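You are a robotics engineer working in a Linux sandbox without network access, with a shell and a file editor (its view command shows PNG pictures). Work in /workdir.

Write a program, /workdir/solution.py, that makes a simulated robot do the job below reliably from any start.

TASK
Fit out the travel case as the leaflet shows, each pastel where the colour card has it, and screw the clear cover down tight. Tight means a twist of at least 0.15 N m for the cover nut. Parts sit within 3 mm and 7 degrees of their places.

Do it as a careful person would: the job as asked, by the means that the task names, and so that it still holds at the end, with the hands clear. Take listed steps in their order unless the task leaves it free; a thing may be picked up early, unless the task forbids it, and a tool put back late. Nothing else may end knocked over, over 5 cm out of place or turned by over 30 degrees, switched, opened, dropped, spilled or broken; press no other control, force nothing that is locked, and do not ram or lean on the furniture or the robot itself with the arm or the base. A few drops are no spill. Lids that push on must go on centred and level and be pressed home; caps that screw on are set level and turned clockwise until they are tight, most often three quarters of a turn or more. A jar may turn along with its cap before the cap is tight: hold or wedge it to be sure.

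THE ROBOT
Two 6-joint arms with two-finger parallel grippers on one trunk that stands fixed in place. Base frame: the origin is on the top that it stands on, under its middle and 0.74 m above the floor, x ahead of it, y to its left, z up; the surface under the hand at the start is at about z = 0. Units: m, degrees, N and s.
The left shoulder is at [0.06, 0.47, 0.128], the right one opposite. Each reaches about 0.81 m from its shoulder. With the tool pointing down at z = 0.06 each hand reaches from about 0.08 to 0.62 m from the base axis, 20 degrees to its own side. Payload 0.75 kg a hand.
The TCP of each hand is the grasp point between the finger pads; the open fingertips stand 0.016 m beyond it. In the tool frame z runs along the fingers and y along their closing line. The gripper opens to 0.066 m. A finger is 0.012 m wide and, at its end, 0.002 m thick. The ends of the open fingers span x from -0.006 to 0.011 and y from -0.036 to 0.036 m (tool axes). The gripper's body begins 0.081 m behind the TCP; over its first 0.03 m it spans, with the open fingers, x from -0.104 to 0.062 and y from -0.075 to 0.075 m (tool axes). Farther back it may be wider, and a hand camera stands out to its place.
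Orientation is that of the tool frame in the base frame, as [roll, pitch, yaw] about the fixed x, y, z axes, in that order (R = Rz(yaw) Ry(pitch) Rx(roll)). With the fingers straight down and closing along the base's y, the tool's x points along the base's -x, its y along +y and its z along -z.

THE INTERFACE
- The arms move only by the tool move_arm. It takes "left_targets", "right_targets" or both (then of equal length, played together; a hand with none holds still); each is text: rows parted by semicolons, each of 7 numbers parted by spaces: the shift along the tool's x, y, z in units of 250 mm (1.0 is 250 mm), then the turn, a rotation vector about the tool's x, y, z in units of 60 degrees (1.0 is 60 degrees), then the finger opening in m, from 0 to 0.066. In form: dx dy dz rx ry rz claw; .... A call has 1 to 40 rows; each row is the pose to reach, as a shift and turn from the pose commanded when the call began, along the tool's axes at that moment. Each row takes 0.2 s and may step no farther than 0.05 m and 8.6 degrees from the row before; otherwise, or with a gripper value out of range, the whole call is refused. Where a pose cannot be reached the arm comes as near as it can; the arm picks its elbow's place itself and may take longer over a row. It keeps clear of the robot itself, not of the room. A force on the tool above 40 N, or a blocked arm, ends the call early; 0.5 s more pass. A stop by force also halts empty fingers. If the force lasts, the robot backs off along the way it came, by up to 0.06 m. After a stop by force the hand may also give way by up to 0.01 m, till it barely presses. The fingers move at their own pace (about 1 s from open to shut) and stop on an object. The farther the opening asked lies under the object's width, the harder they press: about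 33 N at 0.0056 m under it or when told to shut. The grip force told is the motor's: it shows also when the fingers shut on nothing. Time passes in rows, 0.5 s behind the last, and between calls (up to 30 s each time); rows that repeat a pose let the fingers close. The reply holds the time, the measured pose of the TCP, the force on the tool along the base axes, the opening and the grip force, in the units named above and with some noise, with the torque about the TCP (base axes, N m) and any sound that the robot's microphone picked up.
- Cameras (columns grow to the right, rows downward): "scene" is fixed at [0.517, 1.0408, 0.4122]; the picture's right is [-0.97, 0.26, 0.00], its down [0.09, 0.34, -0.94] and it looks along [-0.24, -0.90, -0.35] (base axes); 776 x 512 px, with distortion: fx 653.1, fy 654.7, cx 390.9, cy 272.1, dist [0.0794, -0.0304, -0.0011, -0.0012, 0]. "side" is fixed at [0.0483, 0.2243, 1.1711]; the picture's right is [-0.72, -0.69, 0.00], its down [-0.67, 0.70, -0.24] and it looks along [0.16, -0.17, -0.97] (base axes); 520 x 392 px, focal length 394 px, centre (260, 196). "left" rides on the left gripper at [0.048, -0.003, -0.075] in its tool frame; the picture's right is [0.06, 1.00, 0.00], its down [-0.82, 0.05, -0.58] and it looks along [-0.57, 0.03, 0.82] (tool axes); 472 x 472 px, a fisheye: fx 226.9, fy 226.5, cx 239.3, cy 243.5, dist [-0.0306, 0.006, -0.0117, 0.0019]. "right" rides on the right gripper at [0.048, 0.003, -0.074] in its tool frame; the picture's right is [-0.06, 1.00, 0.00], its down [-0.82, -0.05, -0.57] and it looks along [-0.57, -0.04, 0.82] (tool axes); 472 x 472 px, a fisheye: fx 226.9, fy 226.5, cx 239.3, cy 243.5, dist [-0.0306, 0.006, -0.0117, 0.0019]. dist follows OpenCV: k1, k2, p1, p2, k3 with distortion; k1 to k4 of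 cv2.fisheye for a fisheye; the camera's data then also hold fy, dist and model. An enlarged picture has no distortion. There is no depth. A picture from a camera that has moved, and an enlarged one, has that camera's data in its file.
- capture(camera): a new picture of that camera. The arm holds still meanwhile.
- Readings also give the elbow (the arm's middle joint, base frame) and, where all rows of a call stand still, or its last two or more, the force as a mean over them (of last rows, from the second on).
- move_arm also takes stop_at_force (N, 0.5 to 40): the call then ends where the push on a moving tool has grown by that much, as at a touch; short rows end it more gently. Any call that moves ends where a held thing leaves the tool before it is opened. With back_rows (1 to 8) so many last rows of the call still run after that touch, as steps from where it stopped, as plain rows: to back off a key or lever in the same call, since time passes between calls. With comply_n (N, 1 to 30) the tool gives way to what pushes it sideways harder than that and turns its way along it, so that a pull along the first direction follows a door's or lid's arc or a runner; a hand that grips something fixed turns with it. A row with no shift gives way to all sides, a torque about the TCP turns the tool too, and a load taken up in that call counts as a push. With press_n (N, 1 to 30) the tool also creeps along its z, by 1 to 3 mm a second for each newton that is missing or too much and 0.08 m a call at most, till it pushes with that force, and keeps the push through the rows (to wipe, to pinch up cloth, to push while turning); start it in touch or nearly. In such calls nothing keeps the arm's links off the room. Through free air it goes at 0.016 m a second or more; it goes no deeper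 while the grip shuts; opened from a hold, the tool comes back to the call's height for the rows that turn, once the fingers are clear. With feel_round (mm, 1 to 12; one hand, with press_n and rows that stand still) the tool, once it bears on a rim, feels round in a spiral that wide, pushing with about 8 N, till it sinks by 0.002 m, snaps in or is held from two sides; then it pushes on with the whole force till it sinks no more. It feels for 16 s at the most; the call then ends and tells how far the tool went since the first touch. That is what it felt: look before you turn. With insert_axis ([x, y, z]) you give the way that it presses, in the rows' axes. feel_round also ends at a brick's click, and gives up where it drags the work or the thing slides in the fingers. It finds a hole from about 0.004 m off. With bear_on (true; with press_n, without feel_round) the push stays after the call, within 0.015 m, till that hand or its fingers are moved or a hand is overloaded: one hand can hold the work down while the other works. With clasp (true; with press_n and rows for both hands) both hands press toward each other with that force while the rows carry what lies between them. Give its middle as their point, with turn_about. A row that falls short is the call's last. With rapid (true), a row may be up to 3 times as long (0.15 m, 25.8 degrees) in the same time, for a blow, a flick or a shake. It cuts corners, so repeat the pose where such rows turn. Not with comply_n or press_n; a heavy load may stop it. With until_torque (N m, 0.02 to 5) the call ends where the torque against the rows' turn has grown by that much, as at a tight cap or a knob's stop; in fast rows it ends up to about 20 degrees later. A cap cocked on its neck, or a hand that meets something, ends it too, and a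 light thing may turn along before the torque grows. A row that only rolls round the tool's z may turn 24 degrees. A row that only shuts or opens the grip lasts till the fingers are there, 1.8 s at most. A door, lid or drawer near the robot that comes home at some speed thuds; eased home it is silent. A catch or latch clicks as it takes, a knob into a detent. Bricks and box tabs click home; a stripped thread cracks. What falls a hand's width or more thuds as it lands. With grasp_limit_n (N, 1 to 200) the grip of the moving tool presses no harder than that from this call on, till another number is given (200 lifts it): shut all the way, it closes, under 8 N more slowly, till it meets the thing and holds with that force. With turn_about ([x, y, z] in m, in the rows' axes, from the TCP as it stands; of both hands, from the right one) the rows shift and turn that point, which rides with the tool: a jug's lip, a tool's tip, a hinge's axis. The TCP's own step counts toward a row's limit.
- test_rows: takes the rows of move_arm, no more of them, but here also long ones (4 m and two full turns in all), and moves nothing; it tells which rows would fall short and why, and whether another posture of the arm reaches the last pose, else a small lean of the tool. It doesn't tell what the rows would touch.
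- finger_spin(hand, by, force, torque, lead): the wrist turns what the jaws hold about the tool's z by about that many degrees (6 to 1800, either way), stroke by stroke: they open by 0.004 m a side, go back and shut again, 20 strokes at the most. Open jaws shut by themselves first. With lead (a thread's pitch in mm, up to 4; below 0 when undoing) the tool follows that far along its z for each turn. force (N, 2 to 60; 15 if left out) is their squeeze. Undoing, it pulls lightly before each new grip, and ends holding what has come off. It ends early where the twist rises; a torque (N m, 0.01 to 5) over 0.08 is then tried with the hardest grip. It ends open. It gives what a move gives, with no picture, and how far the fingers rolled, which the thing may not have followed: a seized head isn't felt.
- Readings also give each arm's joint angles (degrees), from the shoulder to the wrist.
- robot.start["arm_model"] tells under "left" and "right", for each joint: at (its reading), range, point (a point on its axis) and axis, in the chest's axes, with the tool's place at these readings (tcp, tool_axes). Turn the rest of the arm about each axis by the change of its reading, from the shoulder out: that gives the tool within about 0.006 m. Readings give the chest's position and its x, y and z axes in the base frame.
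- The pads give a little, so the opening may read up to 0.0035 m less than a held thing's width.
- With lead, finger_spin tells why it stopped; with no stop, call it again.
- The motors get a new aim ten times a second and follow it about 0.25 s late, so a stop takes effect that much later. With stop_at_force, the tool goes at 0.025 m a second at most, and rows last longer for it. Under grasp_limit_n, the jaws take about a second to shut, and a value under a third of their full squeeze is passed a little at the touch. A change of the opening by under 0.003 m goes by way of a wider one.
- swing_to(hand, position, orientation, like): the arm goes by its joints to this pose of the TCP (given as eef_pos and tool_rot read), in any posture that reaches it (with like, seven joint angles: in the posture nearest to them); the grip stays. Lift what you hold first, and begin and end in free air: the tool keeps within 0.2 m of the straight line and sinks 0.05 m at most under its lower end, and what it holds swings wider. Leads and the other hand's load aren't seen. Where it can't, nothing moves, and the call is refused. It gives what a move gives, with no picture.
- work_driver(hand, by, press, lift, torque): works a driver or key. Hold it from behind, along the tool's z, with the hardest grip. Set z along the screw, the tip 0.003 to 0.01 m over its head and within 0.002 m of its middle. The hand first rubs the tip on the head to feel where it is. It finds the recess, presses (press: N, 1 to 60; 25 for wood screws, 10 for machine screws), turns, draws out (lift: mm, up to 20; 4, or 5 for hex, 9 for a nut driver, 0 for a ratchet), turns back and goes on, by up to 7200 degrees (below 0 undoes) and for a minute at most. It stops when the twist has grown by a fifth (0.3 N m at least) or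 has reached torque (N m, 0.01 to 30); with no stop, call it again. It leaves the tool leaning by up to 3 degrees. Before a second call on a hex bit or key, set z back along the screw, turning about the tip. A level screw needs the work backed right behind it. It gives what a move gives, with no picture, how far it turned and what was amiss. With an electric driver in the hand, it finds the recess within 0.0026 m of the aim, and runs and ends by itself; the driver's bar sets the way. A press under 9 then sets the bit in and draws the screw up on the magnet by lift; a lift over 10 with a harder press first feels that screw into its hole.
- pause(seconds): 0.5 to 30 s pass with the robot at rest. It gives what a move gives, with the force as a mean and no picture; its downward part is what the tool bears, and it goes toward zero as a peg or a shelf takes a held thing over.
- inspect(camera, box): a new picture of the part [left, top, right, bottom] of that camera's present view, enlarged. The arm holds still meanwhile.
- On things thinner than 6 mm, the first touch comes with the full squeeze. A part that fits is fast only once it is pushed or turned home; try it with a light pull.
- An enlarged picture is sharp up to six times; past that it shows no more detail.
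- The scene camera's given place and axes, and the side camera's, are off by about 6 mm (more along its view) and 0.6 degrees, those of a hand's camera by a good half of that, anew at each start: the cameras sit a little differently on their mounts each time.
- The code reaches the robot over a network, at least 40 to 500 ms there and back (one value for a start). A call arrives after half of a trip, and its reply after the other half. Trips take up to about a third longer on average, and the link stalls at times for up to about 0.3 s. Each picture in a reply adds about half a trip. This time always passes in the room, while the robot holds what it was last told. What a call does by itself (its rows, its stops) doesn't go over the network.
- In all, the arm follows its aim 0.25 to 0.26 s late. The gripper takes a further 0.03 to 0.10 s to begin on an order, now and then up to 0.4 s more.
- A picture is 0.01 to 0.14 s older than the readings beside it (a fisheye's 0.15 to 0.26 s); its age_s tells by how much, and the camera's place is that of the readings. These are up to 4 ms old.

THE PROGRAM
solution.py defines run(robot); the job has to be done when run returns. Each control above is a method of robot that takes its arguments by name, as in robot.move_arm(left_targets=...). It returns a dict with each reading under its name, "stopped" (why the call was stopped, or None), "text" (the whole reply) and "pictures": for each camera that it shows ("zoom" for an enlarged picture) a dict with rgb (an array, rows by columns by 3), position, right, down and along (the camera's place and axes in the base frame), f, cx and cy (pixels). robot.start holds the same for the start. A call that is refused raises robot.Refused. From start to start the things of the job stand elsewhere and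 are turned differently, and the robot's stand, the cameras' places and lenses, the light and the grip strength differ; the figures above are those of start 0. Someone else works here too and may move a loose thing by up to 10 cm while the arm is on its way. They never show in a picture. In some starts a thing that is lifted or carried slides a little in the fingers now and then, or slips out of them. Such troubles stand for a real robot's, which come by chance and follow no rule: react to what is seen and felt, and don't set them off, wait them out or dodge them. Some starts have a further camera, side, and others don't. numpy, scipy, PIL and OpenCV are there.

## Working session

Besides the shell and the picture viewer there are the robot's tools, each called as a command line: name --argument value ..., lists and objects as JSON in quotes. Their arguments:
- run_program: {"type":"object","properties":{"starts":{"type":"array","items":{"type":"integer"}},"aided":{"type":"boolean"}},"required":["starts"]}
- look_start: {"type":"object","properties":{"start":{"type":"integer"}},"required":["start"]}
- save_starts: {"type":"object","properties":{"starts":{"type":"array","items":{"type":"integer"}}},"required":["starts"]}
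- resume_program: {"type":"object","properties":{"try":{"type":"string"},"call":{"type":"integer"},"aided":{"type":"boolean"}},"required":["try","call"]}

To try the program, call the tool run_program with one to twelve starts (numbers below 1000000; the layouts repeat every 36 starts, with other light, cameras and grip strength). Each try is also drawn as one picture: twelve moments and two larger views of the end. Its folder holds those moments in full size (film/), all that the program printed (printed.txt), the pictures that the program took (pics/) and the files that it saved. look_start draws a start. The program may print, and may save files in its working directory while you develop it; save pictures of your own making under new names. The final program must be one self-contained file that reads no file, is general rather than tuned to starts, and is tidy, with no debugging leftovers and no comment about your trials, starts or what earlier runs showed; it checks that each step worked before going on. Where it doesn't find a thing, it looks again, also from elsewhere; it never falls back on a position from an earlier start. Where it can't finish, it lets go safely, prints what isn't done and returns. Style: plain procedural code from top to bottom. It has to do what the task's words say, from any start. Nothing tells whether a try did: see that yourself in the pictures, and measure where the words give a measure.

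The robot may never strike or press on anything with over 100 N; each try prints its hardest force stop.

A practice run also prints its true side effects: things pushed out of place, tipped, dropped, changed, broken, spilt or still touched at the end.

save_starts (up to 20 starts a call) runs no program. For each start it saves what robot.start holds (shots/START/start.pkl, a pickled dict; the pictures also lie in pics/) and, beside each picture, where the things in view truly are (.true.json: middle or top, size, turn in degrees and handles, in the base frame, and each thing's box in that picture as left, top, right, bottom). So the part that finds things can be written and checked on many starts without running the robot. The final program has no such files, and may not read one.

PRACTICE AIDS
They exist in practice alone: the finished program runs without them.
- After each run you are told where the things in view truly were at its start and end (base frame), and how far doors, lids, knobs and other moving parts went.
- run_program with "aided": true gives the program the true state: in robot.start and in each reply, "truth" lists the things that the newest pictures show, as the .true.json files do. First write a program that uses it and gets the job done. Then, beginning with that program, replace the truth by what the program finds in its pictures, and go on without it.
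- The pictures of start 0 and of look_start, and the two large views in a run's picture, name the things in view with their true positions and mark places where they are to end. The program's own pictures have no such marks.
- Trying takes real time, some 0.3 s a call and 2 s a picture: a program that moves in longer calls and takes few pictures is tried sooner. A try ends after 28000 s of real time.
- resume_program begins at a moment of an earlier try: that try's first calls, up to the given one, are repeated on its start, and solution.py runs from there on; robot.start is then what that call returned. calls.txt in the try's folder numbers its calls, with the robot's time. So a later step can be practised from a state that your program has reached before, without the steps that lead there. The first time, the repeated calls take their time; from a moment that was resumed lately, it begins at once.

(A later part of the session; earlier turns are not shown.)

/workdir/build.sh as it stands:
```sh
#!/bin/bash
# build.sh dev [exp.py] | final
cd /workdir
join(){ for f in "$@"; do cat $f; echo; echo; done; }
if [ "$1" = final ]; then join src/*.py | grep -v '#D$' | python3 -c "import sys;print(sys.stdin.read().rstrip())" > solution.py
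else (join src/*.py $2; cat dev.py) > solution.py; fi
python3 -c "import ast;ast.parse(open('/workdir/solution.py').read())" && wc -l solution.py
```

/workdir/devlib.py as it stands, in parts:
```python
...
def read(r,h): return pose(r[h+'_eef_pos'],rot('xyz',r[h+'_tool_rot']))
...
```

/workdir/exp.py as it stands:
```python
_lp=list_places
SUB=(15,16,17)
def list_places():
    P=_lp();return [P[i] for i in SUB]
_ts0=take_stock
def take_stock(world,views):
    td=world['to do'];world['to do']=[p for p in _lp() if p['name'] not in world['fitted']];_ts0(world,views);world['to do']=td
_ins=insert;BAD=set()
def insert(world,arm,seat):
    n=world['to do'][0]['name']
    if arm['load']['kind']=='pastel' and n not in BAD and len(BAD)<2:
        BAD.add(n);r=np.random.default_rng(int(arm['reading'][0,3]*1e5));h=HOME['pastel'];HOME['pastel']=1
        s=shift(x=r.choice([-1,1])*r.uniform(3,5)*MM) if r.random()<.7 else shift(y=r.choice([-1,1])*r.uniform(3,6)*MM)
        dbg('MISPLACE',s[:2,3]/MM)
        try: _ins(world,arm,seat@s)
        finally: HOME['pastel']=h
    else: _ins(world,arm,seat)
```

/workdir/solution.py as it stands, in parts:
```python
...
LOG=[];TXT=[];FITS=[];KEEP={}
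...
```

```bash
cd /workdir && cat src/70_plan.py; sed -n 46,100p src/75_survey.py
```

```text
# ---------------------------------------------------------------- choosing grips and ways

JOINT_RANGE = np.array([[-125, -35, 15, -100, 15, -166], [125, 77, 152, 100, 121, 166]]) * DEG
PAD = np.array([3.8, 0, 12]) * MM


def obstacles(world, moving=None):
    """All that is known to stand in the room, the table first, as the frames and half sizes of boxes."""
    bodies = [(world["case"], np.concatenate([CASE_BOXES, CASE_FITTINGS, *world["fitted"].values()])), (np.eye(4), ROBOT_BOXES),
              (world["rack"], solid("rack")), (world["tray"], TRAY_BOXES)]
    bodies += [(pose, np.array([[0, height + 0.01, -width / 2 - 0.008, width / 2 + 0.008, -0.1, 0.004]]))
               for pose, width, height in world["boards"]]
    bodies += [(thing["pose"], solid(thing["kind"])) for thing in world["loose"] if thing is not moving]
    frames = [inv(pose @ shift(*(box[0:6:2] + box[1:6:2]) / 2)) for pose, boxes in bodies for box in boxes]
    return np.array(frames), np.concatenate([(boxes[:, 1:6:2] - boxes[:, 0:6:2]) / 2 for _, boxes in bodies])


def gaps(room, points):
    """How far the nearest of the points stays from each obstacle."""
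    frames, halves = room
    return (abs(frames[:, :3, :3] @ np.transpose(points) + frames[:, :3, 3:]) - halves[..., None]).max(1).min(1)


def grips(kind):
    """The ways to hold a thing: the tool's pose in the thing's frame, the width held, the opening before, a cost and
    whether it can be fitted like that. Where room is short, the fingers may come at a pastel askew and turn it as they shut."""
    length, width, _ = SIZE[MARK[kind]]
    yaws = {"pastel": (0, 90, 180, 270), "divider": (0, 180), "cover": (75, 105, 255, 285), "nut": range(0, 360, 30)}[kind]
    tips = {"pastel": (8.5, 13), "divider": (11.5,), "cover": (6,), "nut": (4,)}[kind]
    found = []
    for yaw, lean, tip in itertools.product(yaws, np.arange(-30, 41, 10) * DEG, tips):
        across = length if yaw % 180 else width
        height = (tip + 4 * np.cos(lean) + 5.6 * abs(np.sin(lean))) * MM
        tool = down(0, 0, height, yaw * DEG, lean) @ shift(*-PAD * [kind != "nut", 1, 1])
        grip = {"tool": tool, "approach": tool, "width": across, "opening": across + 11 * MM,
                "cost": (4 if lean > 0 else 16) * lean ** 2 + 6 * (tip > tips[0]) + 2 * (across > width),
                "fits": across == width and not (kind == "nut" and lean)}
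        skews = (-35, -20, 20, 35) if kind == "pastel" and across == width and tip == tips[0] else ()
        found += [grip] + [{**grip, "approach": turn("z", skew * DEG) @ tool, "opening": across + (11 + 0.35 * abs(skew)) * MM,
                            "cost": grip["cost"] + abs(skew) / 4, "fits": False} for skew in skews]
    return found


def strain(arm, tool):
    """How awkward it is for the arm to come down to this pose, the more so where it was stopped before; infinite where
    it can't, or would lie across the trunk."""
    wrist = tool[:3, 3] - HAND * tool[:3, 2]
    if norm(wrist - arm["shoulder"]) > UPPER_ARM + FOREARM or wrist[0] < 0.085 and wrist[1] * arm["side"] < 0:
        return np.inf
    q = np.array([joints(arm, shift(z=lift) @ tool) for lift in (0, max(TRAVEL_HEIGHT - tool[2, 3], 0))])
    if (q < JOINT_RANGE[0]).any() or (q > JOINT_RANGE[1]).any():
        return np.inf
    stops = sum(np.exp(-norm((pose - tool)[:2, 3] / 0.04) ** 2 - norm((pose - tool)[:3, :3] / 0.7) ** 2) for pose in arm["setbacks"])
    return 8 * max(0.95 - q[0, 2], 0) ** 2 + q[0, 3] ** 2 + 0.05 * q[0, 5] ** 2 + 2 * stops


def within_reach(arm, tool):
    """The pose, drawn toward the shoulder as far as needed."""
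    x, y, z = tool[:3, 3] - HAND * tool[:3, 2] - arm["shoulder"]
    excess = max(1 - np.sqrt(0.585 ** 2 - z ** 2) / np.hypot(x, y), 0)
    return shift(-excess * x, -excess * y) @ tool


def effort(room, arm, tool, opening):
    """The cost of having the tool at this pose, with the fingers so wide."""
    cost = strain(arm, tool)
    if cost == np.inf:
        return cost
    gap = gaps(room, apply(tool, np.concatenate(hand_bodies(opening)))).min()
    return cost + np.interp(gap / MM, (-1, 0, 2, 6), (20, 8, 0.6, 0), left=np.inf)


def holds(world, room, kind, pose):
    """Each arm and grip that can hold a thing at this pose, with its cost, the easiest first."""
    found = [(grip["cost"] + effort(room, arm, pose @ grip["approach"], grip["opening"]), arm, grip)
             for grip in grips(kind) for arm in world["arms"]]
    return sorted((hold for hold in found if hold[0] < np.inf), key=lambda hold: hold[0])


def direct_move(room, firsts, goals):
    """The cheapest way to one of the goals in one grip: its cost, the arm, the grip and the goal."""
    moves = [(cost + effort(room, arm, goal @ grip["tool"], grip["opening"]), arm, grip, goal)
             for cost, arm, grip in firsts for goal in goals]
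    return min(moves, key=lambda move: move[0], default=[np.inf])


def move_by_table(world, room, firsts, lasts):
    """The first half of the cheapest way on which the thing is laid on the table and taken up anew."""
    table = grid(np.arange(0.09, 0.46, 0.025), np.arange(-0.4, 0.41, 0.025)).reshape(-1, 3)
    spots = [point for point in table if norm(point) > 0.135 and gaps(room, [point])[1:].min() > 0.034
             and all(apart(shift(*point), pose) > 0.05 for arm in world["arms"] for pose in arm["setbacks"])]
    spots = sorted(spots, key=lambda point: norm(point - [0.2, 0, 0]))[:50]
    moves = []
    for point, yaw in itertools.product(spots, np.arange(0, 360, 30) * DEG):
        spot = flat(*point, yaw)
        halves = [min(((cost + strain(arm, spot @ grip["tool"]), arm, grip) for cost, arm, grip in options[:8]),
                      key=lambda half: half[0], default=[np.inf]) for options in (firsts, lasts)]
        moves.append((halves[0][0] + halves[1][0], spot, halves))
    for cost, spot, halves in sorted(moves, key=lambda move: move[0]):
        if cost < np.inf and all(effort(room, arm, spot @ grip["tool"], grip["opening"]) < strain(arm, spot @ grip["tool"]) + 0.4
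                                 for _, arm, grip in halves):
            return cost, *halves[0][1:], spot
    return [np.inf]


def way_through(arm, poses):
    """Poses from each of these to the next, by the joints but at a steadily changing height."""
    way = []
    for start, end in zip(poses, poses[1:]):
        leg = by_joints(arm, start, end, 0.032)
        way += [shift(z=z - pose[2, 3]) @ pose for pose, z in zip(leg, np.linspace(start[2, 3], end[2, 3], len(leg) + 1)[1:])]
    return way


def other_arm(world, arm):
    return next(other for other in world["arms"] if other is not arm)


def resting_pose(arm):
    return down(0.33, 0.45 * arm["side"], 0.23, 0, -10 * DEG)


def park(arm):
    if apart(tool_of(arm), resting_pose(arm)) > 0.03 or tool_of(arm)[2, 3] < 0.2:
        rise(arm)
        aside = max(0.25, tool_of(arm)[1, 3] * arm["side"])
        follow(arm, way_through(arm, [tool_of(arm), down(0.3, aside * arm["side"], 0.2), resting_pose(arm)]))


def draw_clear(world, arm):
    """Carry what the hand holds low over the table, to the nearest spot where it can rise clear of the arm's base."""
    thing = arm["load"]
    room, points = obstacles(world), points_on(thing["kind"], np.eye(4))
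    start = level(thing["pose"], thing["pose"][2, 3] + 20 * MM)

    def merit(end):
        low, high = (min(gaps(room, apply(pose, points)).min() for pose in way)
                     for way in (straight(start, end, 0.02, 10), [shift(z=z) @ end for z in (0.03, 0.06)]))
        return 3 * min(low, 5 * MM) + min(high, 20 * MM) - 0.1 * apart(start, end) - 0.01 * abs(yaw_of(inv(start) @ end))

    moves = itertools.product(np.arange(-20, 101, 20) * MM, np.arange(-100, 101, 25) * MM, np.arange(-60, 61, 20) * DEG)
    end = max((shift(x, y) @ start @ turn("z", yaw) for x, y, yaw in moves), key=merit)
    dbg("draw clear", (end - start)[:2, 3] / MM, round(yaw_of(inv(start) @ end) / DEG), round(merit(end) / MM))  #D
    way = straight(tool_of(arm) @ thing["held"], start, 7 * MM) + straight(start, end, 0.01, 4)
    follow(arm, [pose @ inv(thing["held"]) for pose in way])
    thing["pose"] = shift(z=-20 * MM) @ end


def travel(world, arm, tool):
    """Rise, cross over on the clearest way and come down to the pose, with the other arm out of the way."""
    park(other_arm(world, arm))
    rise(arm)
    room, points = obstacles(world), np.concatenate(hand_bodies(arm["opening"]))
    if arm["load"]:
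        points = np.r_[points, points_on(arm["load"]["kind"], arm["load"]["held"])]
    start, end = raised(tool_of(arm)), raised(tool)
    detours = [[down(x, y * arm["side"], z, yaw_of(pose) + np.pi) for pose in (start, end)]
               for x, y, z in ((0.36, 0.2, 0.1), (0.25, 0.15, 0.1), (0.33, 0.33, 0.1), (0.3, 0.2, 0.16), (0.13, 0.24, 0.1))]
    best = -np.inf, []
    for detour in [[]] + detours:
        way = way_through(arm, [start, *detour, end])
        gap = min((gaps(room, apply(pose, points)).min() for pose in way[:-1]), default=1)
        best = max(best, (gap, way), key=lambda entry: entry[0])
        if gap > 8 * MM:
            break
    dbg("travel", arm["name"], "gap", round(best[0] / MM), len(detour), len(best[1]))  #D
    if best[0] < -3 * MM:
        raise Trouble("there is no clear way")
    follow(arm, best[1] + [end] + straight(end, tool, 0.012))


def misses(world, thing):
    """How often a hand has come to the thing's spot in vain."""
    return sum(apart(thing["pose"], pose) < 10 * MM for pose in world["vacant"])


def share_out(world, things):
    """Pair the pastels among the things with the open pockets by their colours. Those seen clearly count most."""
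    pastels, pockets = ([entry for entry in entries if entry["kind"] == "pastel"] for entries in (things, world["to do"]))
    unlike = unlikeness([pastel["colour"] for pastel in pastels], [world["colours"][pocket["field"]] for pocket in pockets])
    merit = np.minimum([pastel["evidence"] for pastel in pastels], 1.3)[:, None] * np.maximum(0.35 - unlike, 0)
    return [(pastels[i], pockets[j]) for i, j in zip(*linear_sum_assignment(-merit)) if unlike[i, j] < 0.3]


def take_stock(world, views):
    """Note where the parts lie that are still to be fitted."""
    world["loose"] = [thing for thing in world["loose"]
                      if (thing["kind"] == "divider" or in_case(world, thing["pose"])) and misses(world, thing) < 4]
    wanted = [place["kind"] for place in world["to do"]]
    for thing in world["loose"]:
        wanted.remove(thing["kind"])
    found = [thing for kind in sorted(set(wanted) - {"divider"}) for thing in find_loose(world, views, kind)]
    for thing in found:
        thing["evidence"] -= 0.25 * misses(world, thing)
    paired = [id(pastel) for pastel, _ in share_out(world, found)]
    for thing in sorted(found, key=lambda thing: -thing["evidence"] - 0.3 * (id(thing) in paired)):
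        if thing["kind"] in wanted and all(apart(thing["pose"], other["pose"]) > 17 * MM for other in world["loose"]):
            if thing["kind"] == "cover":
                thing["pose"] = cover_around(nearest_views(views, thing["pose"], 6), thing["pose"])
            wanted.remove(thing["kind"])
            world["loose"].append(thing)
    world["stock taken"] = True
    dbg("STOCK missing", wanted, [(t["kind"], round(float(t["evidence"]), 2)) for t in world["loose"][-3:] if "evidence" in t], len(found))  #D


def get_bearings(world):
    """Find the fixtures and the parts, if need be by looking again from elsewhere."""
    for change in LOOKOUT_CHANGES:
        try:
            take_stock(world, survey(world, look_around(world, change)))
            return
        except Trouble as trouble:
            reason = trouble
    raise Stuck(reason)


def choices(world, place):
    """The loose things that belong at the place."""
    if place["kind"] == "pastel":
        return [thing for thing, pocket in share_out(world, world["loose"]) if pocket is place]
    return [thing for thing in world["loose"] if thing["kind"] == place["kind"]]
```

```bash
cd /workdir && sed -n 898,945p runs/041_start28820/dbg.txt | grep -v "follow\|stroke" | tr -s ' ' | cut -c1-120 | head -24; ./build.sh final; cat > tidy.py <<'E'
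import ast,re,builtins
s=open('/workdir/solution.py').read();t=ast.parse(s)
print('long',[i+1 for i,l in enumerate(s.split('\n')) if len(l)>140]);print('dbg',re.findall(r'dbg|KEEP|LOG|open\(|pickle|truth',s))
top=set()
for n in t.body:
    if isinstance(n,(ast.FunctionDef,ast.ClassDef)): top.add(n.name)
    elif isinstance(n,ast.Assign): top|={x.id for g in n.targets for x in ast.walk(g) if isinstance(x,ast.Name)}
    elif isinstance(n,(ast.Import,ast.ImportFrom)): top|={(a.asname or a.name) for a in n.names}
used={n.id for n in ast.walk(t) if isinstance(n,ast.Name) and isinstance(n.ctx,ast.Load)}
print('unused',top-used)
for f in t.body:
    if isinstance(f,ast.FunctionDef):
        st={n.id for n in ast.walk(f) if isinstance(n,ast.Name) and isinstance(n.ctx,ast.Store)}|{n.arg for n in ast.walk(f) if isinstance(n,ast.arg)}|{n.name for n in ast.walk(f) if isinstance(n,(ast.FunctionDef,ast.ExceptHandler)) and n is not f and n.name}
        ld={n.id for n in ast.walk(f) if isinstance(n,ast.Name) and isinstance(n.ctx,ast.Load)}
        u=st-ld-{'_'};m=ld-st-top-set(dir(builtins))
        if u or m: print(f.name,'unused',u,'undefined',m)
E
python3 tidy.py; sed -n 1,30p solution.py
```

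```text
770 lower [ 0.01 -0.29 -2.36] 0.24 2.29 -7.6 HB 0.9
771 lower [ 0.06 -0.08 -0.35] 0.26 2.21 -9.7 HB 0.9
772 width 0.023
773 travel left gap 51 0 8
776 fit#150 held nut 64 0.62 [ 0.19 -0.25 -0.63 0.2 0.1 -0.01]
776 lower [ 0.44 0.21 -19.7 ] 0.23 1.7 17.7 HB 0.7
777 STOPPED stopped in row 4 (left hand): the held thing left the tool; the commanded pose is now the measured one
777 TROUBLE the nut slipped out of the fingers
777 DROPPED [240.89 -25.15 11.25] [145.11 141.92 -0.67] 0.0
813 STOCK missing [] [('nut', 2.05)] 1
813 PLAN nut 2 0.4 inf
813 travel right gap 50 0 19
815 fit#151 nut 0 1.79 [-0.23 0.08 -0.22 0.01 -0.01 0.95]
815 colour [0.61 0.47 0.15]
816 lower [ -1.71 1.08 -23.2 ] 0.42 1.84 13.2 HB 1.0
817 lower [ 1.22 -0.06 -15.63] -0.32 1.5 5.6 HB 0.8
818 lower [ -0.51 0.85 -12.27] 0.1 1.17 2.3 HB 0.6
819 lower [ 0.44 0.31 -8.42] 0.61 1.36 -1.6 HB 0.7
820 lower [-0.9 -0.96 -5.77] 0.75 1.64 -4.2 HB 0.7
821 lower [ 0.71 -0.97 -2.46] 0.69 2.07 -7.5 HB 1.5
822 lower [-0.33 -0.38 -1.03] 0.81 2.35 -9.0 HB 1.3
823 lower [-0.55 -0.17 0.57] 0.83 1.78 -10.6 HB 1.4
824 width 0.0229
825 travel right gap 22 0 6
1583 solution.py
long []
dbg []
unused {'run'}
calibrate_mount unused {'eye'} undefined set()
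find_boards unused {'eye'} undefined set()
"""Fit out the travel case: three dividers, twelve pastels, the clear cover and its two nuts.

The hand cameras find everything by fitting the edges of known shapes. Each arm is calibrated against the case, and
each part is lined up with its place in a picture that shows both. Lengths are in m, poses are 4 x 4 matrices.
"""
import itertools

import cv2
import numpy as np
from numpy.linalg import inv, norm
from scipy import ndimage
from scipy.optimize import least_squares, linear_sum_assignment, minimize
from scipy.spatial.transform import Rotation

MM = 0.001
DEG = np.pi / 180


class Trouble(Exception):
    """A step did not work as planned."""


class Dropped(Trouble):
    """What a hand held is gone."""


class Stuck(Exception):
    """Trying again would not help."""
```

```bash
cd /workdir && ./build.sh dev && python3 -c "print([(s,s%36) for s in (30024,30749,31474,32199,32924,33649,34374,35065,35790,36515)])"
```

```text
1650 solution.py
[(30024, 0), (30749, 5), (31474, 10), (32199, 15), (32924, 20), (33649, 25), (34374, 30), (35065, 1), (35790, 6), (36515, 11)]
```

run_program --starts '[27373,23075,30024,30749,31474,32199,32924,33649,34374,35065,35790,36515]'

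```text
start 27373: the program ran to its end; ended at 1871 s after 966 calls; force stops 0; side effects: none; picture: runs/042_start27373/film.png
truly, at the start (base frame, m): case divider middle [0.196, 0.1, 0.015], turned 0.0 degrees; case divider middle [0.23, 0.1, 0.015], turned 0.0 degrees; case divider middle [0.264, 0.1, 0.015], turned 0.0 degrees; yellow half stick middle [0.492, -0.248, 0.008], turned -100.0 degrees; orange half stick middle [0.207, -0.149, 0.008], turned -14.0 degrees; red half stick middle [0.505, 0.025, 0.008], turned -157.0 degrees; pink half stick middle [0.335, -0.131, 0.012], turned 163.0 degrees; purple half stick middle [0.156, -0.349, 0.008], turned -156.0 degrees; blue half stick middle [0.493, -0.131, 0.008], turned -104.0 degrees; teal half stick middle [0.504, -0.392, 0.008], turned -8.0 degrees; green half stick middle [0.413, -0.305, 0.012], turned 156.0 degrees; brown half stick middle [0.434, -0.382, 0.008], turned -83.0 degrees; white half stick middle [0.099, -0.038, 0.008], turned 121.0 degrees; grey half stick middle [0.129, -0.119, 0.008], turned -28.0 degrees; black half stick middle [0.322, -0.413, 0.008], turned -11.0 degrees; clear case cover middle [0.371, 0.482, 0.011], turned -100.0 degrees
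truly, at the end (base frame, m): case divider middle [0.385, 0.035, 0.018], turned 90.0 degrees; case divider middle [0.385, 0.1, 0.018], turned 90.0 degrees; case divider middle [0.385, 0.166, 0.018], turned 90.0 degrees; yellow half stick middle [0.421, 0.198, 0.018], turned -90.0 degrees; orange half stick middle [0.387, 0.199, 0.018], turned -90.0 degrees; red half stick middle [0.353, 0.199, 0.018], turned -90.0 degrees; pink half stick middle [0.42, 0.132, 0.018], turned 89.0 degrees; purple half stick middle [0.385, 0.133, 0.018], turned -90.0 degrees; blue half stick middle [0.351, 0.134, 0.018], turned -91.0 degrees; teal half stick middle [0.419, 0.068, 0.018], turned 90.0 degrees; green half stick middle [0.385, 0.067, 0.018], turned 90.0 degrees; brown half stick middle [0.351, 0.069, 0.018], turned -91.0 degrees; white half stick middle [0.419, 0.002, 0.018], turned 89.0 degrees; grey half stick middle [0.384, 0.003, 0.018], turned -91.0 degrees; black half stick middle [0.351, 0.003, 0.018], turned 89.0 degrees; clear case cover middle [0.386, 0.101, 0.041], turned -91.0 degrees

start 23075: the program ran to its end; ended at 2034 s after 963 calls; force stops 0; side effects: none; picture: runs/042_start23075/film.png
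truly, at the start (base frame, m): case divider middle [0.196, 0.1, 0.015], turned 0.0 degrees; case divider middle [0.23, 0.1, 0.015], turned 0.0 degrees; case divider middle [0.264, 0.1, 0.015], turned 0.0 degrees; yellow half stick middle [0.304, -0.277, 0.012], turned -74.0 degrees; orange half stick middle [0.121, 0.036, 0.008], turned -4.0 degrees; red half stick middle [0.505, 0.004, 0.008], turned 67.0 degrees; pink half stick middle [0.558, -0.388, 0.008], turned -19.0 degrees; purple half stick middle [0.513, -0.135, 0.008], turned 69.0 degrees; blue half stick middle [0.503, -0.242, 0.008], turned -125.0 degrees; teal half stick middle [0.102, -0.107, 0.008], turned 178.0 degrees; green half stick middle [0.384, -0.412, 0.008], turned -174.0 degrees; brown half stick middle [0.224, -0.394, 0.008], turned 160.0 degrees; white half stick middle [0.357, -0.29, 0.012], turned -22.0 degrees; grey half stick middle [0.217, 0.193, 0.008], turned 13.0 degrees; black half stick middle [0.049, -0.223, 0.008], turned -147.0 degrees; clear case cover middle [0.339, 0.46, 0.011], turned -99.0 degrees
truly, at the end (base frame, m): case divider middle [0.385, 0.035, 0.018], turned 90.0 degrees; case divider middle [0.386, 0.101, 0.018], turned 90.0 degrees; case divider middle [0.386, 0.167, 0.018], turned 90.0 degrees; yellow half stick middle [0.42, 0.199, 0.018], turned -90.0 degrees; orange half stick middle [0.387, 0.2, 0.018], turned -90.0 degrees; red half stick middle [0.353, 0.2, 0.018], turned 90.0 degrees; pink half stick middle [0.42, 0.134, 0.018], turned -90.0 degrees; purple half stick middle [0.387, 0.133, 0.018], turned 90.0 degrees; blue half stick middle [0.352, 0.134, 0.018], turned -90.0 degrees; teal half stick middle [0.42, 0.068, 0.018], turned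 -90.0 degrees; green half stick middle [0.385, 0.067, 0.018], turned -90.0 degrees; brown half stick middle [0.352, 0.068, 0.018], turned 91.0 degrees; white half stick middle [0.42, 0.002, 0.018], turned 89.0 degrees; grey half stick middle [0.384, 0.003, 0.018], turned -90.0 degrees; black half stick middle [0.351, 0.002, 0.018], turned -91.0 degrees; clear case cover middle [0.386, 0.101, 0.041], turned -90.0 degrees

start 30024: the program ran to its end; ended at 2069 s after 934 calls; force stops 0; side effects: none; picture: runs/042_start30024/film.png
truly, at the start (base frame, m): case divider middle [0.196, 0.1, 0.015], turned 0.0 degrees; case divider middle [0.23, 0.1, 0.015], turned 0.0 degrees; case divider middle [0.264, 0.1, 0.015], turned 0.0 degrees; yellow half stick middle [0.561, 0.019, 0.008], turned 74.0 degrees; orange half stick middle [0.168, -0.309, 0.008], turned -111.0 degrees; red half stick middle [0.49, -0.204, 0.008], turned -102.0 degrees; pink half stick middle [0.494, -0.292, 0.008], turned -10.0 degrees; purple half stick middle [0.143, 0.161, 0.008], turned 84.0 degrees; blue half stick middle [0.325, -0.266, 0.012], turned -77.0 degrees; teal half stick middle [0.496, -0.099, 0.008], turned -132.0 degrees; green half stick middle [0.397, -0.412, 0.008], turned 96.0 degrees; brown half stick middle [0.132, -0.104, 0.008], turned 31.0 degrees; white half stick middle [0.243, -0.042, 0.008], turned 173.0 degrees; grey half stick middle [0.397, -0.294, 0.012], turned 73.0 degrees; black half stick middle [0.182, -0.178, 0.008], turned 30.0 degrees; clear case cover middle [0.294, 0.458, 0.011], turned -86.0 degrees
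truly, at the end (base frame, m): case divider middle [0.384, 0.034, 0.018], turned 89.0 degrees; case divider middle [0.385, 0.1, 0.018], turned 90.0 degrees; case divider middle [0.386, 0.166, 0.018], turned 90.0 degrees; yellow half stick middle [0.42, 0.198, 0.018], turned 89.0 degrees; orange half stick middle [0.386, 0.199, 0.018], turned -91.0 degrees; red half stick middle [0.352, 0.199, 0.018], turned -90.0 degrees; pink half stick middle [0.419, 0.133, 0.018], turned -90.0 degrees; purple half stick middle [0.385, 0.133, 0.018], turned 89.0 degrees; blue half stick middle [0.351, 0.134, 0.018], turned -90.0 degrees; teal half stick middle [0.418, 0.066, 0.018], turned -90.0 degrees; green half stick middle [0.385, 0.068, 0.018], turned -90.0 degrees; brown half stick middle [0.351, 0.068, 0.018], turned 89.0 degrees; white half stick middle [0.419, 0.0, 0.018], turned 89.0 degrees; grey half stick middle [0.384, 0.001, 0.018], turned 89.0 degrees; black half stick middle [0.35, 0.002, 0.018], turned 89.0 degrees; clear case cover middle [0.385, 0.099, 0.041], turned -90.0 degrees

start 30749: the program ran to its end; ended at 2124 s after 1081 calls; force stops 0; side effects: none; picture: runs/042_start30749/film.png
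truly, at the start (base frame, m): case divider middle [0.196, 0.1, 0.015], turned 0.0 degrees; case divider middle [0.23, 0.1, 0.015], turned 0.0 degrees; case divider middle [0.264, 0.1, 0.015], turned 0.0 degrees; yellow half stick middle [0.176, -0.198, 0.008], turned -147.0 degrees; orange half stick middle [0.443, -0.42, 0.008], turned -119.0 degrees; red half stick middle [0.108, 0.051, 0.008], turned 124.0 degrees; pink half stick middle [0.357, -0.366, 0.008], turned 165.0 degrees; purple half stick middle [0.278, -0.406, 0.008], turned 72.0 degrees; blue half stick middle [0.303, -0.191, 0.012], turned -50.0 degrees; teal half stick middle [0.506, -0.064, 0.008], turned -15.0 degrees; green half stick middle [0.203, -0.333, 0.008], turned -83.0 degrees; brown half stick middle [0.523, -0.117, 0.008], turned -65.0 degrees; white half stick middle [0.114, -0.012, 0.008], turned -96.0 degrees; grey half stick middle [0.498, -0.311, 0.008], turned -150.0 degrees; black half stick middle [0.44, -0.139, 0.012], turned 96.0 degrees; clear case cover middle [0.344, 0.398, 0.011], turned 0.0 degrees
truly, at the end (base frame, m): case divider middle [0.386, 0.035, 0.018], turned 90.0 degrees; case divider middle [0.386, 0.101, 0.018], turned 90.0 degrees; case divider middle [0.386, 0.167, 0.018], turned 90.0 degrees; yellow half stick middle [0.421, 0.2, 0.018], turned -90.0 degrees; orange half stick middle [0.386, 0.201, 0.018], turned -90.0 degrees; red half stick middle [0.353, 0.201, 0.018], turned 90.0 degrees; pink half stick middle [0.421, 0.133, 0.018], turned 90.0 degrees; purple half stick middle [0.387, 0.133, 0.018], turned 90.0 degrees; blue half stick middle [0.352, 0.134, 0.018], turned -89.0 degrees; teal half stick middle [0.421, 0.067, 0.018],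 turned 90.0 degrees; green half stick middle [0.386, 0.067, 0.018], turned 89.0 degrees; brown half stick middle [0.353, 0.068, 0.018], turned -90.0 degrees; white half stick middle [0.421, 0.001, 0.018], turned -89.0 degrees; grey half stick middle [0.387, 0.002, 0.018], turned -90.0 degrees; black half stick middle [0.353, 0.003, 0.018], turned 90.0 degrees; clear case cover middle [0.386, 0.1, 0.041], turned 90.0 degrees

start 31474: the program ran to its end; ended at 1563 s after 820 calls; force stops 0; side effects: none; picture: runs/042_start31474/film.png
truly, at the start (base frame, m): case divider middle [0.146, 0.1, 0.015], turned 0.0 degrees; case divider middle [0.18, 0.1, 0.015], turned 0.0 degrees; case divider middle [0.214, 0.1, 0.015], turned 0.0 degrees; yellow half stick middle [0.028, -0.135, 0.008], turned -8.0 degrees; orange half stick middle [0.462, -0.126, 0.008], turned 67.0 degrees; red half stick middle [0.417, -0.319, 0.008], turned 110.0 degrees; pink half stick middle [0.246, -0.127, 0.012], turned -92.0 degrees; purple half stick middle [0.286, -0.306, 0.012], turned 92.0 degrees; blue half stick middle [0.309, -0.124, 0.012], turned 84.0 degrees; teal half stick middle [0.242, -0.194, 0.012], turned 3.0 degrees; green half stick middle [0.105, -0.282, 0.008], turned 18.0 degrees; brown half stick middle [0.456, -0.05, 0.008], turned 58.0 degrees; white half stick middle [0.186, -0.059, 0.008], turned 6.0 degrees; grey half stick middle [0.084, 0.075, 0.008], turned 71.0 degrees; black half stick middle [0.153, -0.128, 0.008], turned 46.0 degrees; clear case cover middle [0.24, 0.473, 0.011], turned -110.0 degrees
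truly, at the end (base frame, m): case divider middle [0.335, 0.033, 0.018], turned 89.0 degrees; case divider middle [0.335, 0.099, 0.018], turned 90.0 degrees; case divider middle [0.336, 0.165, 0.018], turned 89.0 degrees; yellow half stick middle [0.37, 0.198, 0.018], turned -90.0 degrees; orange half stick middle [0.336, 0.198, 0.018], turned 90.0 degrees; red half stick middle [0.302, 0.198, 0.018], turned 90.0 degrees; pink half stick middle [0.37, 0.131, 0.018], turned -90.0 degrees; purple half stick middle [0.336, 0.133, 0.018], turned -90.0 degrees; blue half stick middle [0.301, 0.134, 0.018], turned 89.0 degrees; teal half stick middle [0.368, 0.066, 0.018], turned 89.0 degrees; green half stick middle [0.334, 0.065, 0.018], turned -90.0 degrees; brown half stick middle [0.3, 0.066, 0.018], turned 90.0 degrees; white half stick middle [0.368, 0.001, 0.018], turned 89.0 degrees; grey half stick middle [0.335, 0.0, 0.018], turned 90.0 degrees; black half stick middle [0.3, 0.001, 0.018], turned 89.0 degrees; clear case cover middle [0.335, 0.098, 0.041], turned -91.0 degrees

start 32199: the program ran to its end; ended at 1767 s after 939 calls; force stops 0; side effects: none; picture: runs/042_start32199/film.png
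truly, at the start (base frame, m): case divider middle [0.196, 0.1, 0.015], turned 0.0 degrees; case divider middle [0.23, 0.1, 0.015], turned 0.0 degrees; case divider middle [0.264, 0.1, 0.015], turned 0.0 degrees; yellow half stick middle [0.109, -0.05, 0.008], turned 115.0 degrees; orange half stick middle [0.512, 0.084, 0.008], turned 96.0 degrees; red half stick middle [0.426, -0.3, 0.012], turned -93.0 degrees; pink half stick middle [0.501, -0.133, 0.008], turned -99.0 degrees; purple half stick middle [0.174, -0.177, 0.008], turned -106.0 degrees; blue half stick middle [0.174, -0.279, 0.008], turned 56.0 degrees; teal half stick middle [0.269, -0.103, 0.012], turned 179.0 degrees; green half stick middle [0.321, -0.43, 0.008], turned 6.0 degrees; brown half stick middle [0.19, -0.009, 0.008], turned 100.0 degrees; white half stick middle [0.517, -0.231, 0.008], turned 169.0 degrees; grey half stick middle [0.22, -0.381, 0.008], turned -1.0 degrees; black half stick middle [0.442, -0.373, 0.008], turned 70.0 degrees; clear case cover middle [0.37, 0.478, 0.011], turned 169.0 degrees
truly, at the end (base frame, m): case divider middle [0.386, 0.035, 0.018], turned 90.0 degrees; case divider middle [0.387, 0.101, 0.018], turned 90.0 degrees; case divider middle [0.387, 0.167, 0.018], turned 90.0 degrees; yellow half stick middle [0.421, 0.199, 0.018], turned 90.0 degrees; orange half stick middle [0.387, 0.201, 0.018], turned 89.0 degrees; red half stick middle [0.353, 0.2, 0.018], turned -90.0 degrees; pink half stick middle [0.421, 0.133, 0.018], turned -90.0 degrees; purple half stick middle [0.387, 0.133, 0.018], turned 90.0 degrees; blue half stick middle [0.353, 0.134, 0.018], turned 90.0 degrees; teal half stick middle [0.421, 0.068, 0.018], turned 89.0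 degrees; green half stick middle [0.386, 0.068, 0.018], turned 90.0 degrees; brown half stick middle [0.353, 0.069, 0.018], turned 90.0 degrees; white half stick middle [0.421, 0.003, 0.018], turned -90.0 degrees; grey half stick middle [0.386, 0.002, 0.018], turned 91.0 degrees; black half stick middle [0.352, 0.001, 0.018], turned 90.0 degrees; clear case cover middle [0.386, 0.1, 0.041], turned 90.0 degrees

start 32924: the program ran to its end; ended at 1616 s after 889 calls; force stops 0; side effects: none; picture: runs/042_start32924/film.png
truly, at the start (base frame, m): case divider middle [0.196, 0.05, 0.015], turned 0.0 degrees; case divider middle [0.23, 0.05, 0.015], turned 0.0 degrees; case divider middle [0.264, 0.05, 0.015], turned 0.0 degrees; yellow half stick middle [0.269, -0.16, 0.012], turned 95.0 degrees; orange half stick middle [0.483, -0.272, 0.008], turned 115.0 degrees; red half stick middle [0.495, -0.344, 0.008], turned -149.0 degrees; pink half stick middle [0.496, -0.125, 0.008], turned -34.0 degrees; purple half stick middle [0.125, 0.038, 0.008], turned 85.0 degrees; blue half stick middle [0.556, -0.379, 0.008], turned -165.0 degrees; teal half stick middle [0.497, -0.184, 0.008], turned 145.0 degrees; green half stick middle [0.138, -0.247, 0.008], turned 94.0 degrees; brown half stick middle [0.22, -0.05, 0.008], turned -136.0 degrees; white half stick middle [0.506, -0.061, 0.008], turned -169.0 degrees; grey half stick middle [0.298, -0.466, 0.008], turned 16.0 degrees; black half stick middle [0.402, -0.267, 0.012], turned -135.0 degrees; clear case cover middle [0.363, 0.428, 0.011], turned -118.0 degrees
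truly, at the end (base frame, m): case divider middle [0.385, -0.015, 0.018], turned -90.0 degrees; case divider middle [0.384, 0.051, 0.018], turned 90.0 degrees; case divider middle [0.385, 0.116, 0.018], turned 90.0 degrees; yellow half stick middle [0.419, 0.149, 0.018], turned 90.0 degrees; orange half stick middle [0.386, 0.149, 0.018], turned 90.0 degrees; red half stick middle [0.352, 0.149, 0.018], turned -90.0 degrees; pink half stick middle [0.418, 0.085, 0.018], turned 90.0 degrees; purple half stick middle [0.384, 0.083, 0.018], turned 89.0 degrees; blue half stick middle [0.35, 0.084, 0.018], turned -90.0 degrees; teal half stick middle [0.419, 0.018, 0.018], turned -90.0 degrees; green half stick middle [0.385, 0.017, 0.018], turned 90.0 degrees; brown half stick middle [0.351, 0.019, 0.018], turned -90.0 degrees; white half stick middle [0.418, -0.048, 0.018], turned -91.0 degrees; grey half stick middle [0.385, -0.048, 0.018], turned 90.0 degrees; black half stick middle [0.35, -0.048, 0.018], turned -91.0 degrees; clear case cover middle [0.384, 0.05, 0.041], turned -90.0 degrees

start 33649: the program ran to its end; ended at 1852 s after 886 calls; force stops 0; side effects: none; picture: runs/042_start33649/film.png
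truly, at the start (base frame, m): case divider middle [0.146, 0.15, 0.015], turned 0.0 degrees; case divider middle [0.18, 0.15, 0.015], turned 0.0 degrees; case divider middle [0.214, 0.15, 0.015], turned 0.0 degrees; yellow half stick middle [0.446, 0.106, 0.008], turned 70.0 degrees; orange half stick middle [0.081, -0.326, 0.008], turned -112.0 degrees; red half stick middle [0.238, -0.168, 0.012], turned 30.0 degrees; pink half stick middle [0.338, -0.344, 0.008], turned -81.0 degrees; purple half stick middle [0.431, -0.203, 0.008], turned 52.0 degrees; blue half stick middle [0.224, -0.257, 0.012], turned -77.0 degrees; teal half stick middle [0.344, -0.202, 0.012], turned -26.0 degrees; green half stick middle [0.318, -0.067, 0.012], turned 117.0 degrees; brown half stick middle [0.454, -0.042, 0.008], turned 139.0 degrees; white half stick middle [0.46, -0.296, 0.008], turned 131.0 degrees; grey half stick middle [0.182, 0.061, 0.008], turned -173.0 degrees; black half stick middle [0.125, -0.177, 0.008], turned -110.0 degrees; clear case cover middle [0.251, 0.533, 0.011], turned -67.0 degrees
truly, at the end (base frame, m): case divider middle [0.335, 0.084, 0.018], turned 90.0 degrees; case divider middle [0.335, 0.15, 0.018], turned 90.0 degrees; case divider middle [0.336, 0.216, 0.018], turned 90.0 degrees; yellow half stick middle [0.369, 0.249, 0.018], turned 89.0 degrees; orange half stick middle [0.337, 0.249, 0.018], turned -90.0 degrees; red half stick middle [0.302, 0.249, 0.018], turned 90.0 degrees; pink half stick middle [0.37, 0.182, 0.018], turned -90.0 degrees; purple half stick middle [0.336, 0.183, 0.018], turned 91.0 degrees; blue half stick middle [0.302, 0.183, 0.018], turned -90.0 degrees; teal half stick middle [0.369, 0.117, 0.018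], turned -90.0 degrees; green half stick middle [0.336, 0.117, 0.018], turned 90.0 degrees; brown half stick middle [0.301, 0.118, 0.018], turned -90.0 degrees; white half stick middle [0.368, 0.052, 0.018], turned -90.0 degrees; grey half stick middle [0.335, 0.051, 0.018], turned 89.0 degrees; black half stick middle [0.3, 0.051, 0.018], turned -91.0 degrees; clear case cover middle [0.335, 0.151, 0.041], turned -90.0 degrees

start 34374: the program ran to its end; ended at 2111 s after 979 calls; force stops 0; side effects: none; picture: runs/042_start34374/film.png
truly, at the start (base frame, m): case divider middle [0.196, 0.1, 0.015], turned 0.0 degrees; case divider middle [0.23, 0.1, 0.015], turned 0.0 degrees; case divider middle [0.264, 0.1, 0.015], turned 0.0 degrees; yellow half stick middle [0.118, -0.159, 0.008], turned -88.0 degrees; orange half stick middle [0.371, -0.389, 0.008], turned 109.0 degrees; red half stick middle [0.16, -0.051, 0.008], turned -98.0 degrees; pink half stick middle [0.387, -0.138, 0.012], turned -160.0 degrees; purple half stick middle [0.064, -0.089, 0.008], turned 173.0 degrees; blue half stick middle [0.51, -0.381, 0.008], turned -49.0 degrees; teal half stick middle [0.496, -0.145, 0.008], turned -106.0 degrees; green half stick middle [0.408, -0.222, 0.012], turned 82.0 degrees; brown half stick middle [0.168, -0.263, 0.008], turned 19.0 degrees; white half stick middle [0.505, 0.0, 0.008], turned 161.0 degrees; grey half stick middle [0.098, 0.066, 0.008], turned -143.0 degrees; black half stick middle [0.33, -0.246, 0.012], turned -162.0 degrees; clear case cover middle [0.297, 0.437, 0.011], turned 159.0 degrees
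truly, at the end (base frame, m): case divider middle [0.385, 0.035, 0.018], turned 90.0 degrees; case divider middle [0.385, 0.101, 0.018], turned 90.0 degrees; case divider middle [0.385, 0.167, 0.018], turned 90.0 degrees; yellow half stick middle [0.419, 0.2, 0.018], turned -90.0 degrees; orange half stick middle [0.385, 0.2, 0.018], turned 89.0 degrees; red half stick middle [0.352, 0.2, 0.018], turned -90.0 degrees; pink half stick middle [0.42, 0.134, 0.018], turned -90.0 degrees; purple half stick middle [0.386, 0.133, 0.018], turned -90.0 degrees; blue half stick middle [0.351, 0.133, 0.018], turned -91.0 degrees; teal half stick middle [0.419, 0.068, 0.018], turned -91.0 degrees; green half stick middle [0.384, 0.067, 0.018], turned 90.0 degrees; brown half stick middle [0.351, 0.069, 0.018], turned 90.0 degrees; white half stick middle [0.418, 0.002, 0.018], turned 91.0 degrees; grey half stick middle [0.384, 0.002, 0.018], turned -90.0 degrees; black half stick middle [0.351, 0.003, 0.018], turned -89.0 degrees; clear case cover middle [0.384, 0.1, 0.041], turned 90.0 degrees

start 35065: the program ran to its end; ended at 2116 s after 991 calls; force stops 0; side effects: none; picture: runs/042_start35065/film.png
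truly, at the start (base frame, m): case divider middle [0.196, 0.1, 0.015], turned 0.0 degrees; case divider middle [0.23, 0.1, 0.015], turned 0.0 degrees; case divider middle [0.264, 0.1, 0.015], turned 0.0 degrees; yellow half stick middle [0.554, 0.063, 0.008], turned -18.0 degrees; orange half stick middle [0.284, -0.237, 0.012], turned -151.0 degrees; red half stick middle [0.246, -0.044, 0.008], turned 144.0 degrees; pink half stick middle [0.606, -0.327, 0.008], turned -151.0 degrees; purple half stick middle [0.102, -0.026, 0.008], turned -166.0 degrees; blue half stick middle [0.175, -0.269, 0.008], turned -122.0 degrees; teal half stick middle [0.325, -0.44, 0.008], turned -154.0 degrees; green half stick middle [0.184, -0.002, 0.008], turned 83.0 degrees; brown half stick middle [0.394, -0.123, 0.012], turned 98.0 degrees; white half stick middle [0.501, -0.237, 0.008], turned 37.0 degrees; grey half stick middle [0.402, -0.419, 0.008], turned -173.0 degrees; black half stick middle [0.296, -0.162, 0.012], turned 175.0 degrees; clear case cover middle [0.342, 0.371, 0.011], turned 0.0 degrees
truly, at the end (base frame, m): case divider middle [0.386, 0.035, 0.018], turned 90.0 degrees; case divider middle [0.386, 0.101, 0.018], turned 90.0 degrees; case divider middle [0.386, 0.167, 0.018], turned 90.0 degrees; yellow half stick middle [0.421, 0.201, 0.018], turned 90.0 degrees; orange half stick middle [0.386, 0.201, 0.018], turned -90.0 degrees; red half stick middle [0.353, 0.2, 0.018], turned 90.0 degrees; pink half stick middle [0.421, 0.133, 0.018], turned -90.0 degrees; purple half stick middle [0.386, 0.135, 0.018], turned 90.0 degrees; blue half stick middle [0.352, 0.135, 0.018], turned -90.0 degrees; teal half stick middle [0.42, 0.067, 0.018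], turned -90.0 degrees; green half stick middle [0.386, 0.069, 0.018], turned 90.0 degrees; brown half stick middle [0.352, 0.068, 0.018], turned 89.0 degrees; white half stick middle [0.421, 0.003, 0.018], turned 90.0 degrees; grey half stick middle [0.387, 0.002, 0.018], turned -90.0 degrees; black half stick middle [0.353, 0.002, 0.018], turned -90.0 degrees; clear case cover middle [0.387, 0.101, 0.041], turned 90.0 degrees

start 35790: the program ran to its end; ended at 2298 s after 1133 calls; force stops 0; side effects: none; picture: runs/042_start35790/film.png
truly, at the start (base frame, m): case divider middle [0.196, 0.0, 0.015], turned 0.0 degrees; case divider middle [0.23, 0.0, 0.015], turned 0.0 degrees; case divider middle [0.264, 0.0, 0.015], turned 0.0 degrees; yellow half stick middle [0.425, -0.325, 0.012], turned -77.0 degrees; orange half stick middle [0.421, -0.524, 0.008], turned -35.0 degrees; red half stick middle [0.204, -0.145, 0.008], turned 17.0 degrees; pink half stick middle [0.512, -0.176, 0.008], turned 42.0 degrees; purple half stick middle [0.358, -0.404, 0.012], turned -105.0 degrees; blue half stick middle [0.526, -0.254, 0.008], turned -90.0 degrees; teal half stick middle [0.539, -0.465, 0.008], turned 98.0 degrees; green half stick middle [0.501, -0.351, 0.008], turned 111.0 degrees; brown half stick middle [0.174, -0.204, 0.008], turned 93.0 degrees; white half stick middle [0.381, -0.249, 0.012], turned -88.0 degrees; grey half stick middle [0.371, -0.312, 0.012], turned -74.0 degrees; black half stick middle [0.264, -0.404, 0.012], turned 80.0 degrees; clear case cover middle [0.268, 0.294, 0.011], turned 168.0 degrees
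truly, at the end (base frame, m): case divider middle [0.387, -0.065, 0.018], turned -90.0 degrees; case divider middle [0.386, 0.001, 0.018], turned 90.0 degrees; case divider middle [0.386, 0.067, 0.018], turned 90.0 degrees; yellow half stick middle [0.42, 0.1, 0.018], turned -90.0 degrees; orange half stick middle [0.387, 0.101, 0.018], turned -90.0 degrees; red half stick middle [0.352, 0.1, 0.018], turned -90.0 degrees; pink half stick middle [0.421, 0.034, 0.018], turned 90.0 degrees; purple half stick middle [0.387, 0.034, 0.018], turned -90.0 degrees; blue half stick middle [0.353, 0.035, 0.018], turned -91.0 degrees; teal half stick middle [0.42, -0.033, 0.018], turned -91.0 degrees; green half stick middle [0.386, -0.032, 0.018], turned -90.0 degrees; brown half stick middle [0.352, -0.032, 0.018], turned 90.0 degrees; white half stick middle [0.421, -0.098, 0.018], turned -90.0 degrees; grey half stick middle [0.386, -0.098, 0.018], turned -91.0 degrees; black half stick middle [0.352, -0.099, 0.018], turned -90.0 degrees; clear case cover middle [0.386, 0.0, 0.041], turned -90.0 degrees
Not done for certain: nut 2 is on its stud, but may not be tight.

start 36515: the program ran to its end; ended at 1941 s after 869 calls; force stops 0; side effects: none; picture: runs/042_start36515/film.png
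truly, at the start (base frame, m): case divider middle [0.196, 0.15, 0.015], turned 0.0 degrees; case divider middle [0.23, 0.15, 0.015], turned 0.0 degrees; case divider middle [0.264, 0.15, 0.015], turned 0.0 degrees; yellow half stick middle [0.245, -0.32, 0.008], turned 178.0 degrees; orange half stick middle [0.359, -0.073, 0.012], turned -123.0 degrees; red half stick middle [0.292, -0.125, 0.012], turned -74.0 degrees; pink half stick middle [0.154, -0.095, 0.008], turned 2.0 degrees; purple half stick middle [0.237, 0.0, 0.008], turned -134.0 degrees; blue half stick middle [0.515, -0.127, 0.008], turned 91.0 degrees; teal half stick middle [0.383, -0.163, 0.012], turned 176.0 degrees; green half stick middle [0.285, -0.19, 0.012], turned -111.0 degrees; brown half stick middle [0.499, -0.067, 0.008], turned -36.0 degrees; white half stick middle [0.52, 0.05, 0.008], turned -74.0 degrees; grey half stick middle [0.176, 0.013, 0.008], turned -60.0 degrees; black half stick middle [0.334, -0.332, 0.008], turned -129.0 degrees; clear case cover middle [0.302, 0.505, 0.011], turned -21.0 degrees
truly, at the end (base frame, m): case divider middle [0.386, 0.083, 0.018], turned 90.0 degrees; case divider middle [0.385, 0.15, 0.018], turned 91.0 degrees; case divider middle [0.385, 0.216, 0.018], turned 91.0 degrees; yellow half stick middle [0.419, 0.249, 0.018], turned -90.0 degrees; orange half stick middle [0.385, 0.249, 0.018], turned -90.0 degrees; red half stick middle [0.351, 0.248, 0.018], turned 90.0 degrees; pink half stick middle [0.419, 0.184, 0.018], turned -90.0 degrees; purple half stick middle [0.385, 0.183, 0.018], turned -90.0 degrees; blue half stick middle [0.351, 0.182, 0.018], turned 91.0 degrees; teal half stick middle [0.42, 0.116, 0.018],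 turned -90.0 degrees; green half stick middle [0.385, 0.117, 0.018], turned -90.0 degrees; brown half stick middle [0.352, 0.117, 0.018], turned 90.0 degrees; white half stick middle [0.42, 0.051, 0.018], turned -89.0 degrees; grey half stick middle [0.386, 0.05, 0.018], turned -90.0 degrees; black half stick middle [0.352, 0.05, 0.018], turned -90.0 degrees; clear case cover middle [0.386, 0.149, 0.041], turned -90.0 degrees
```

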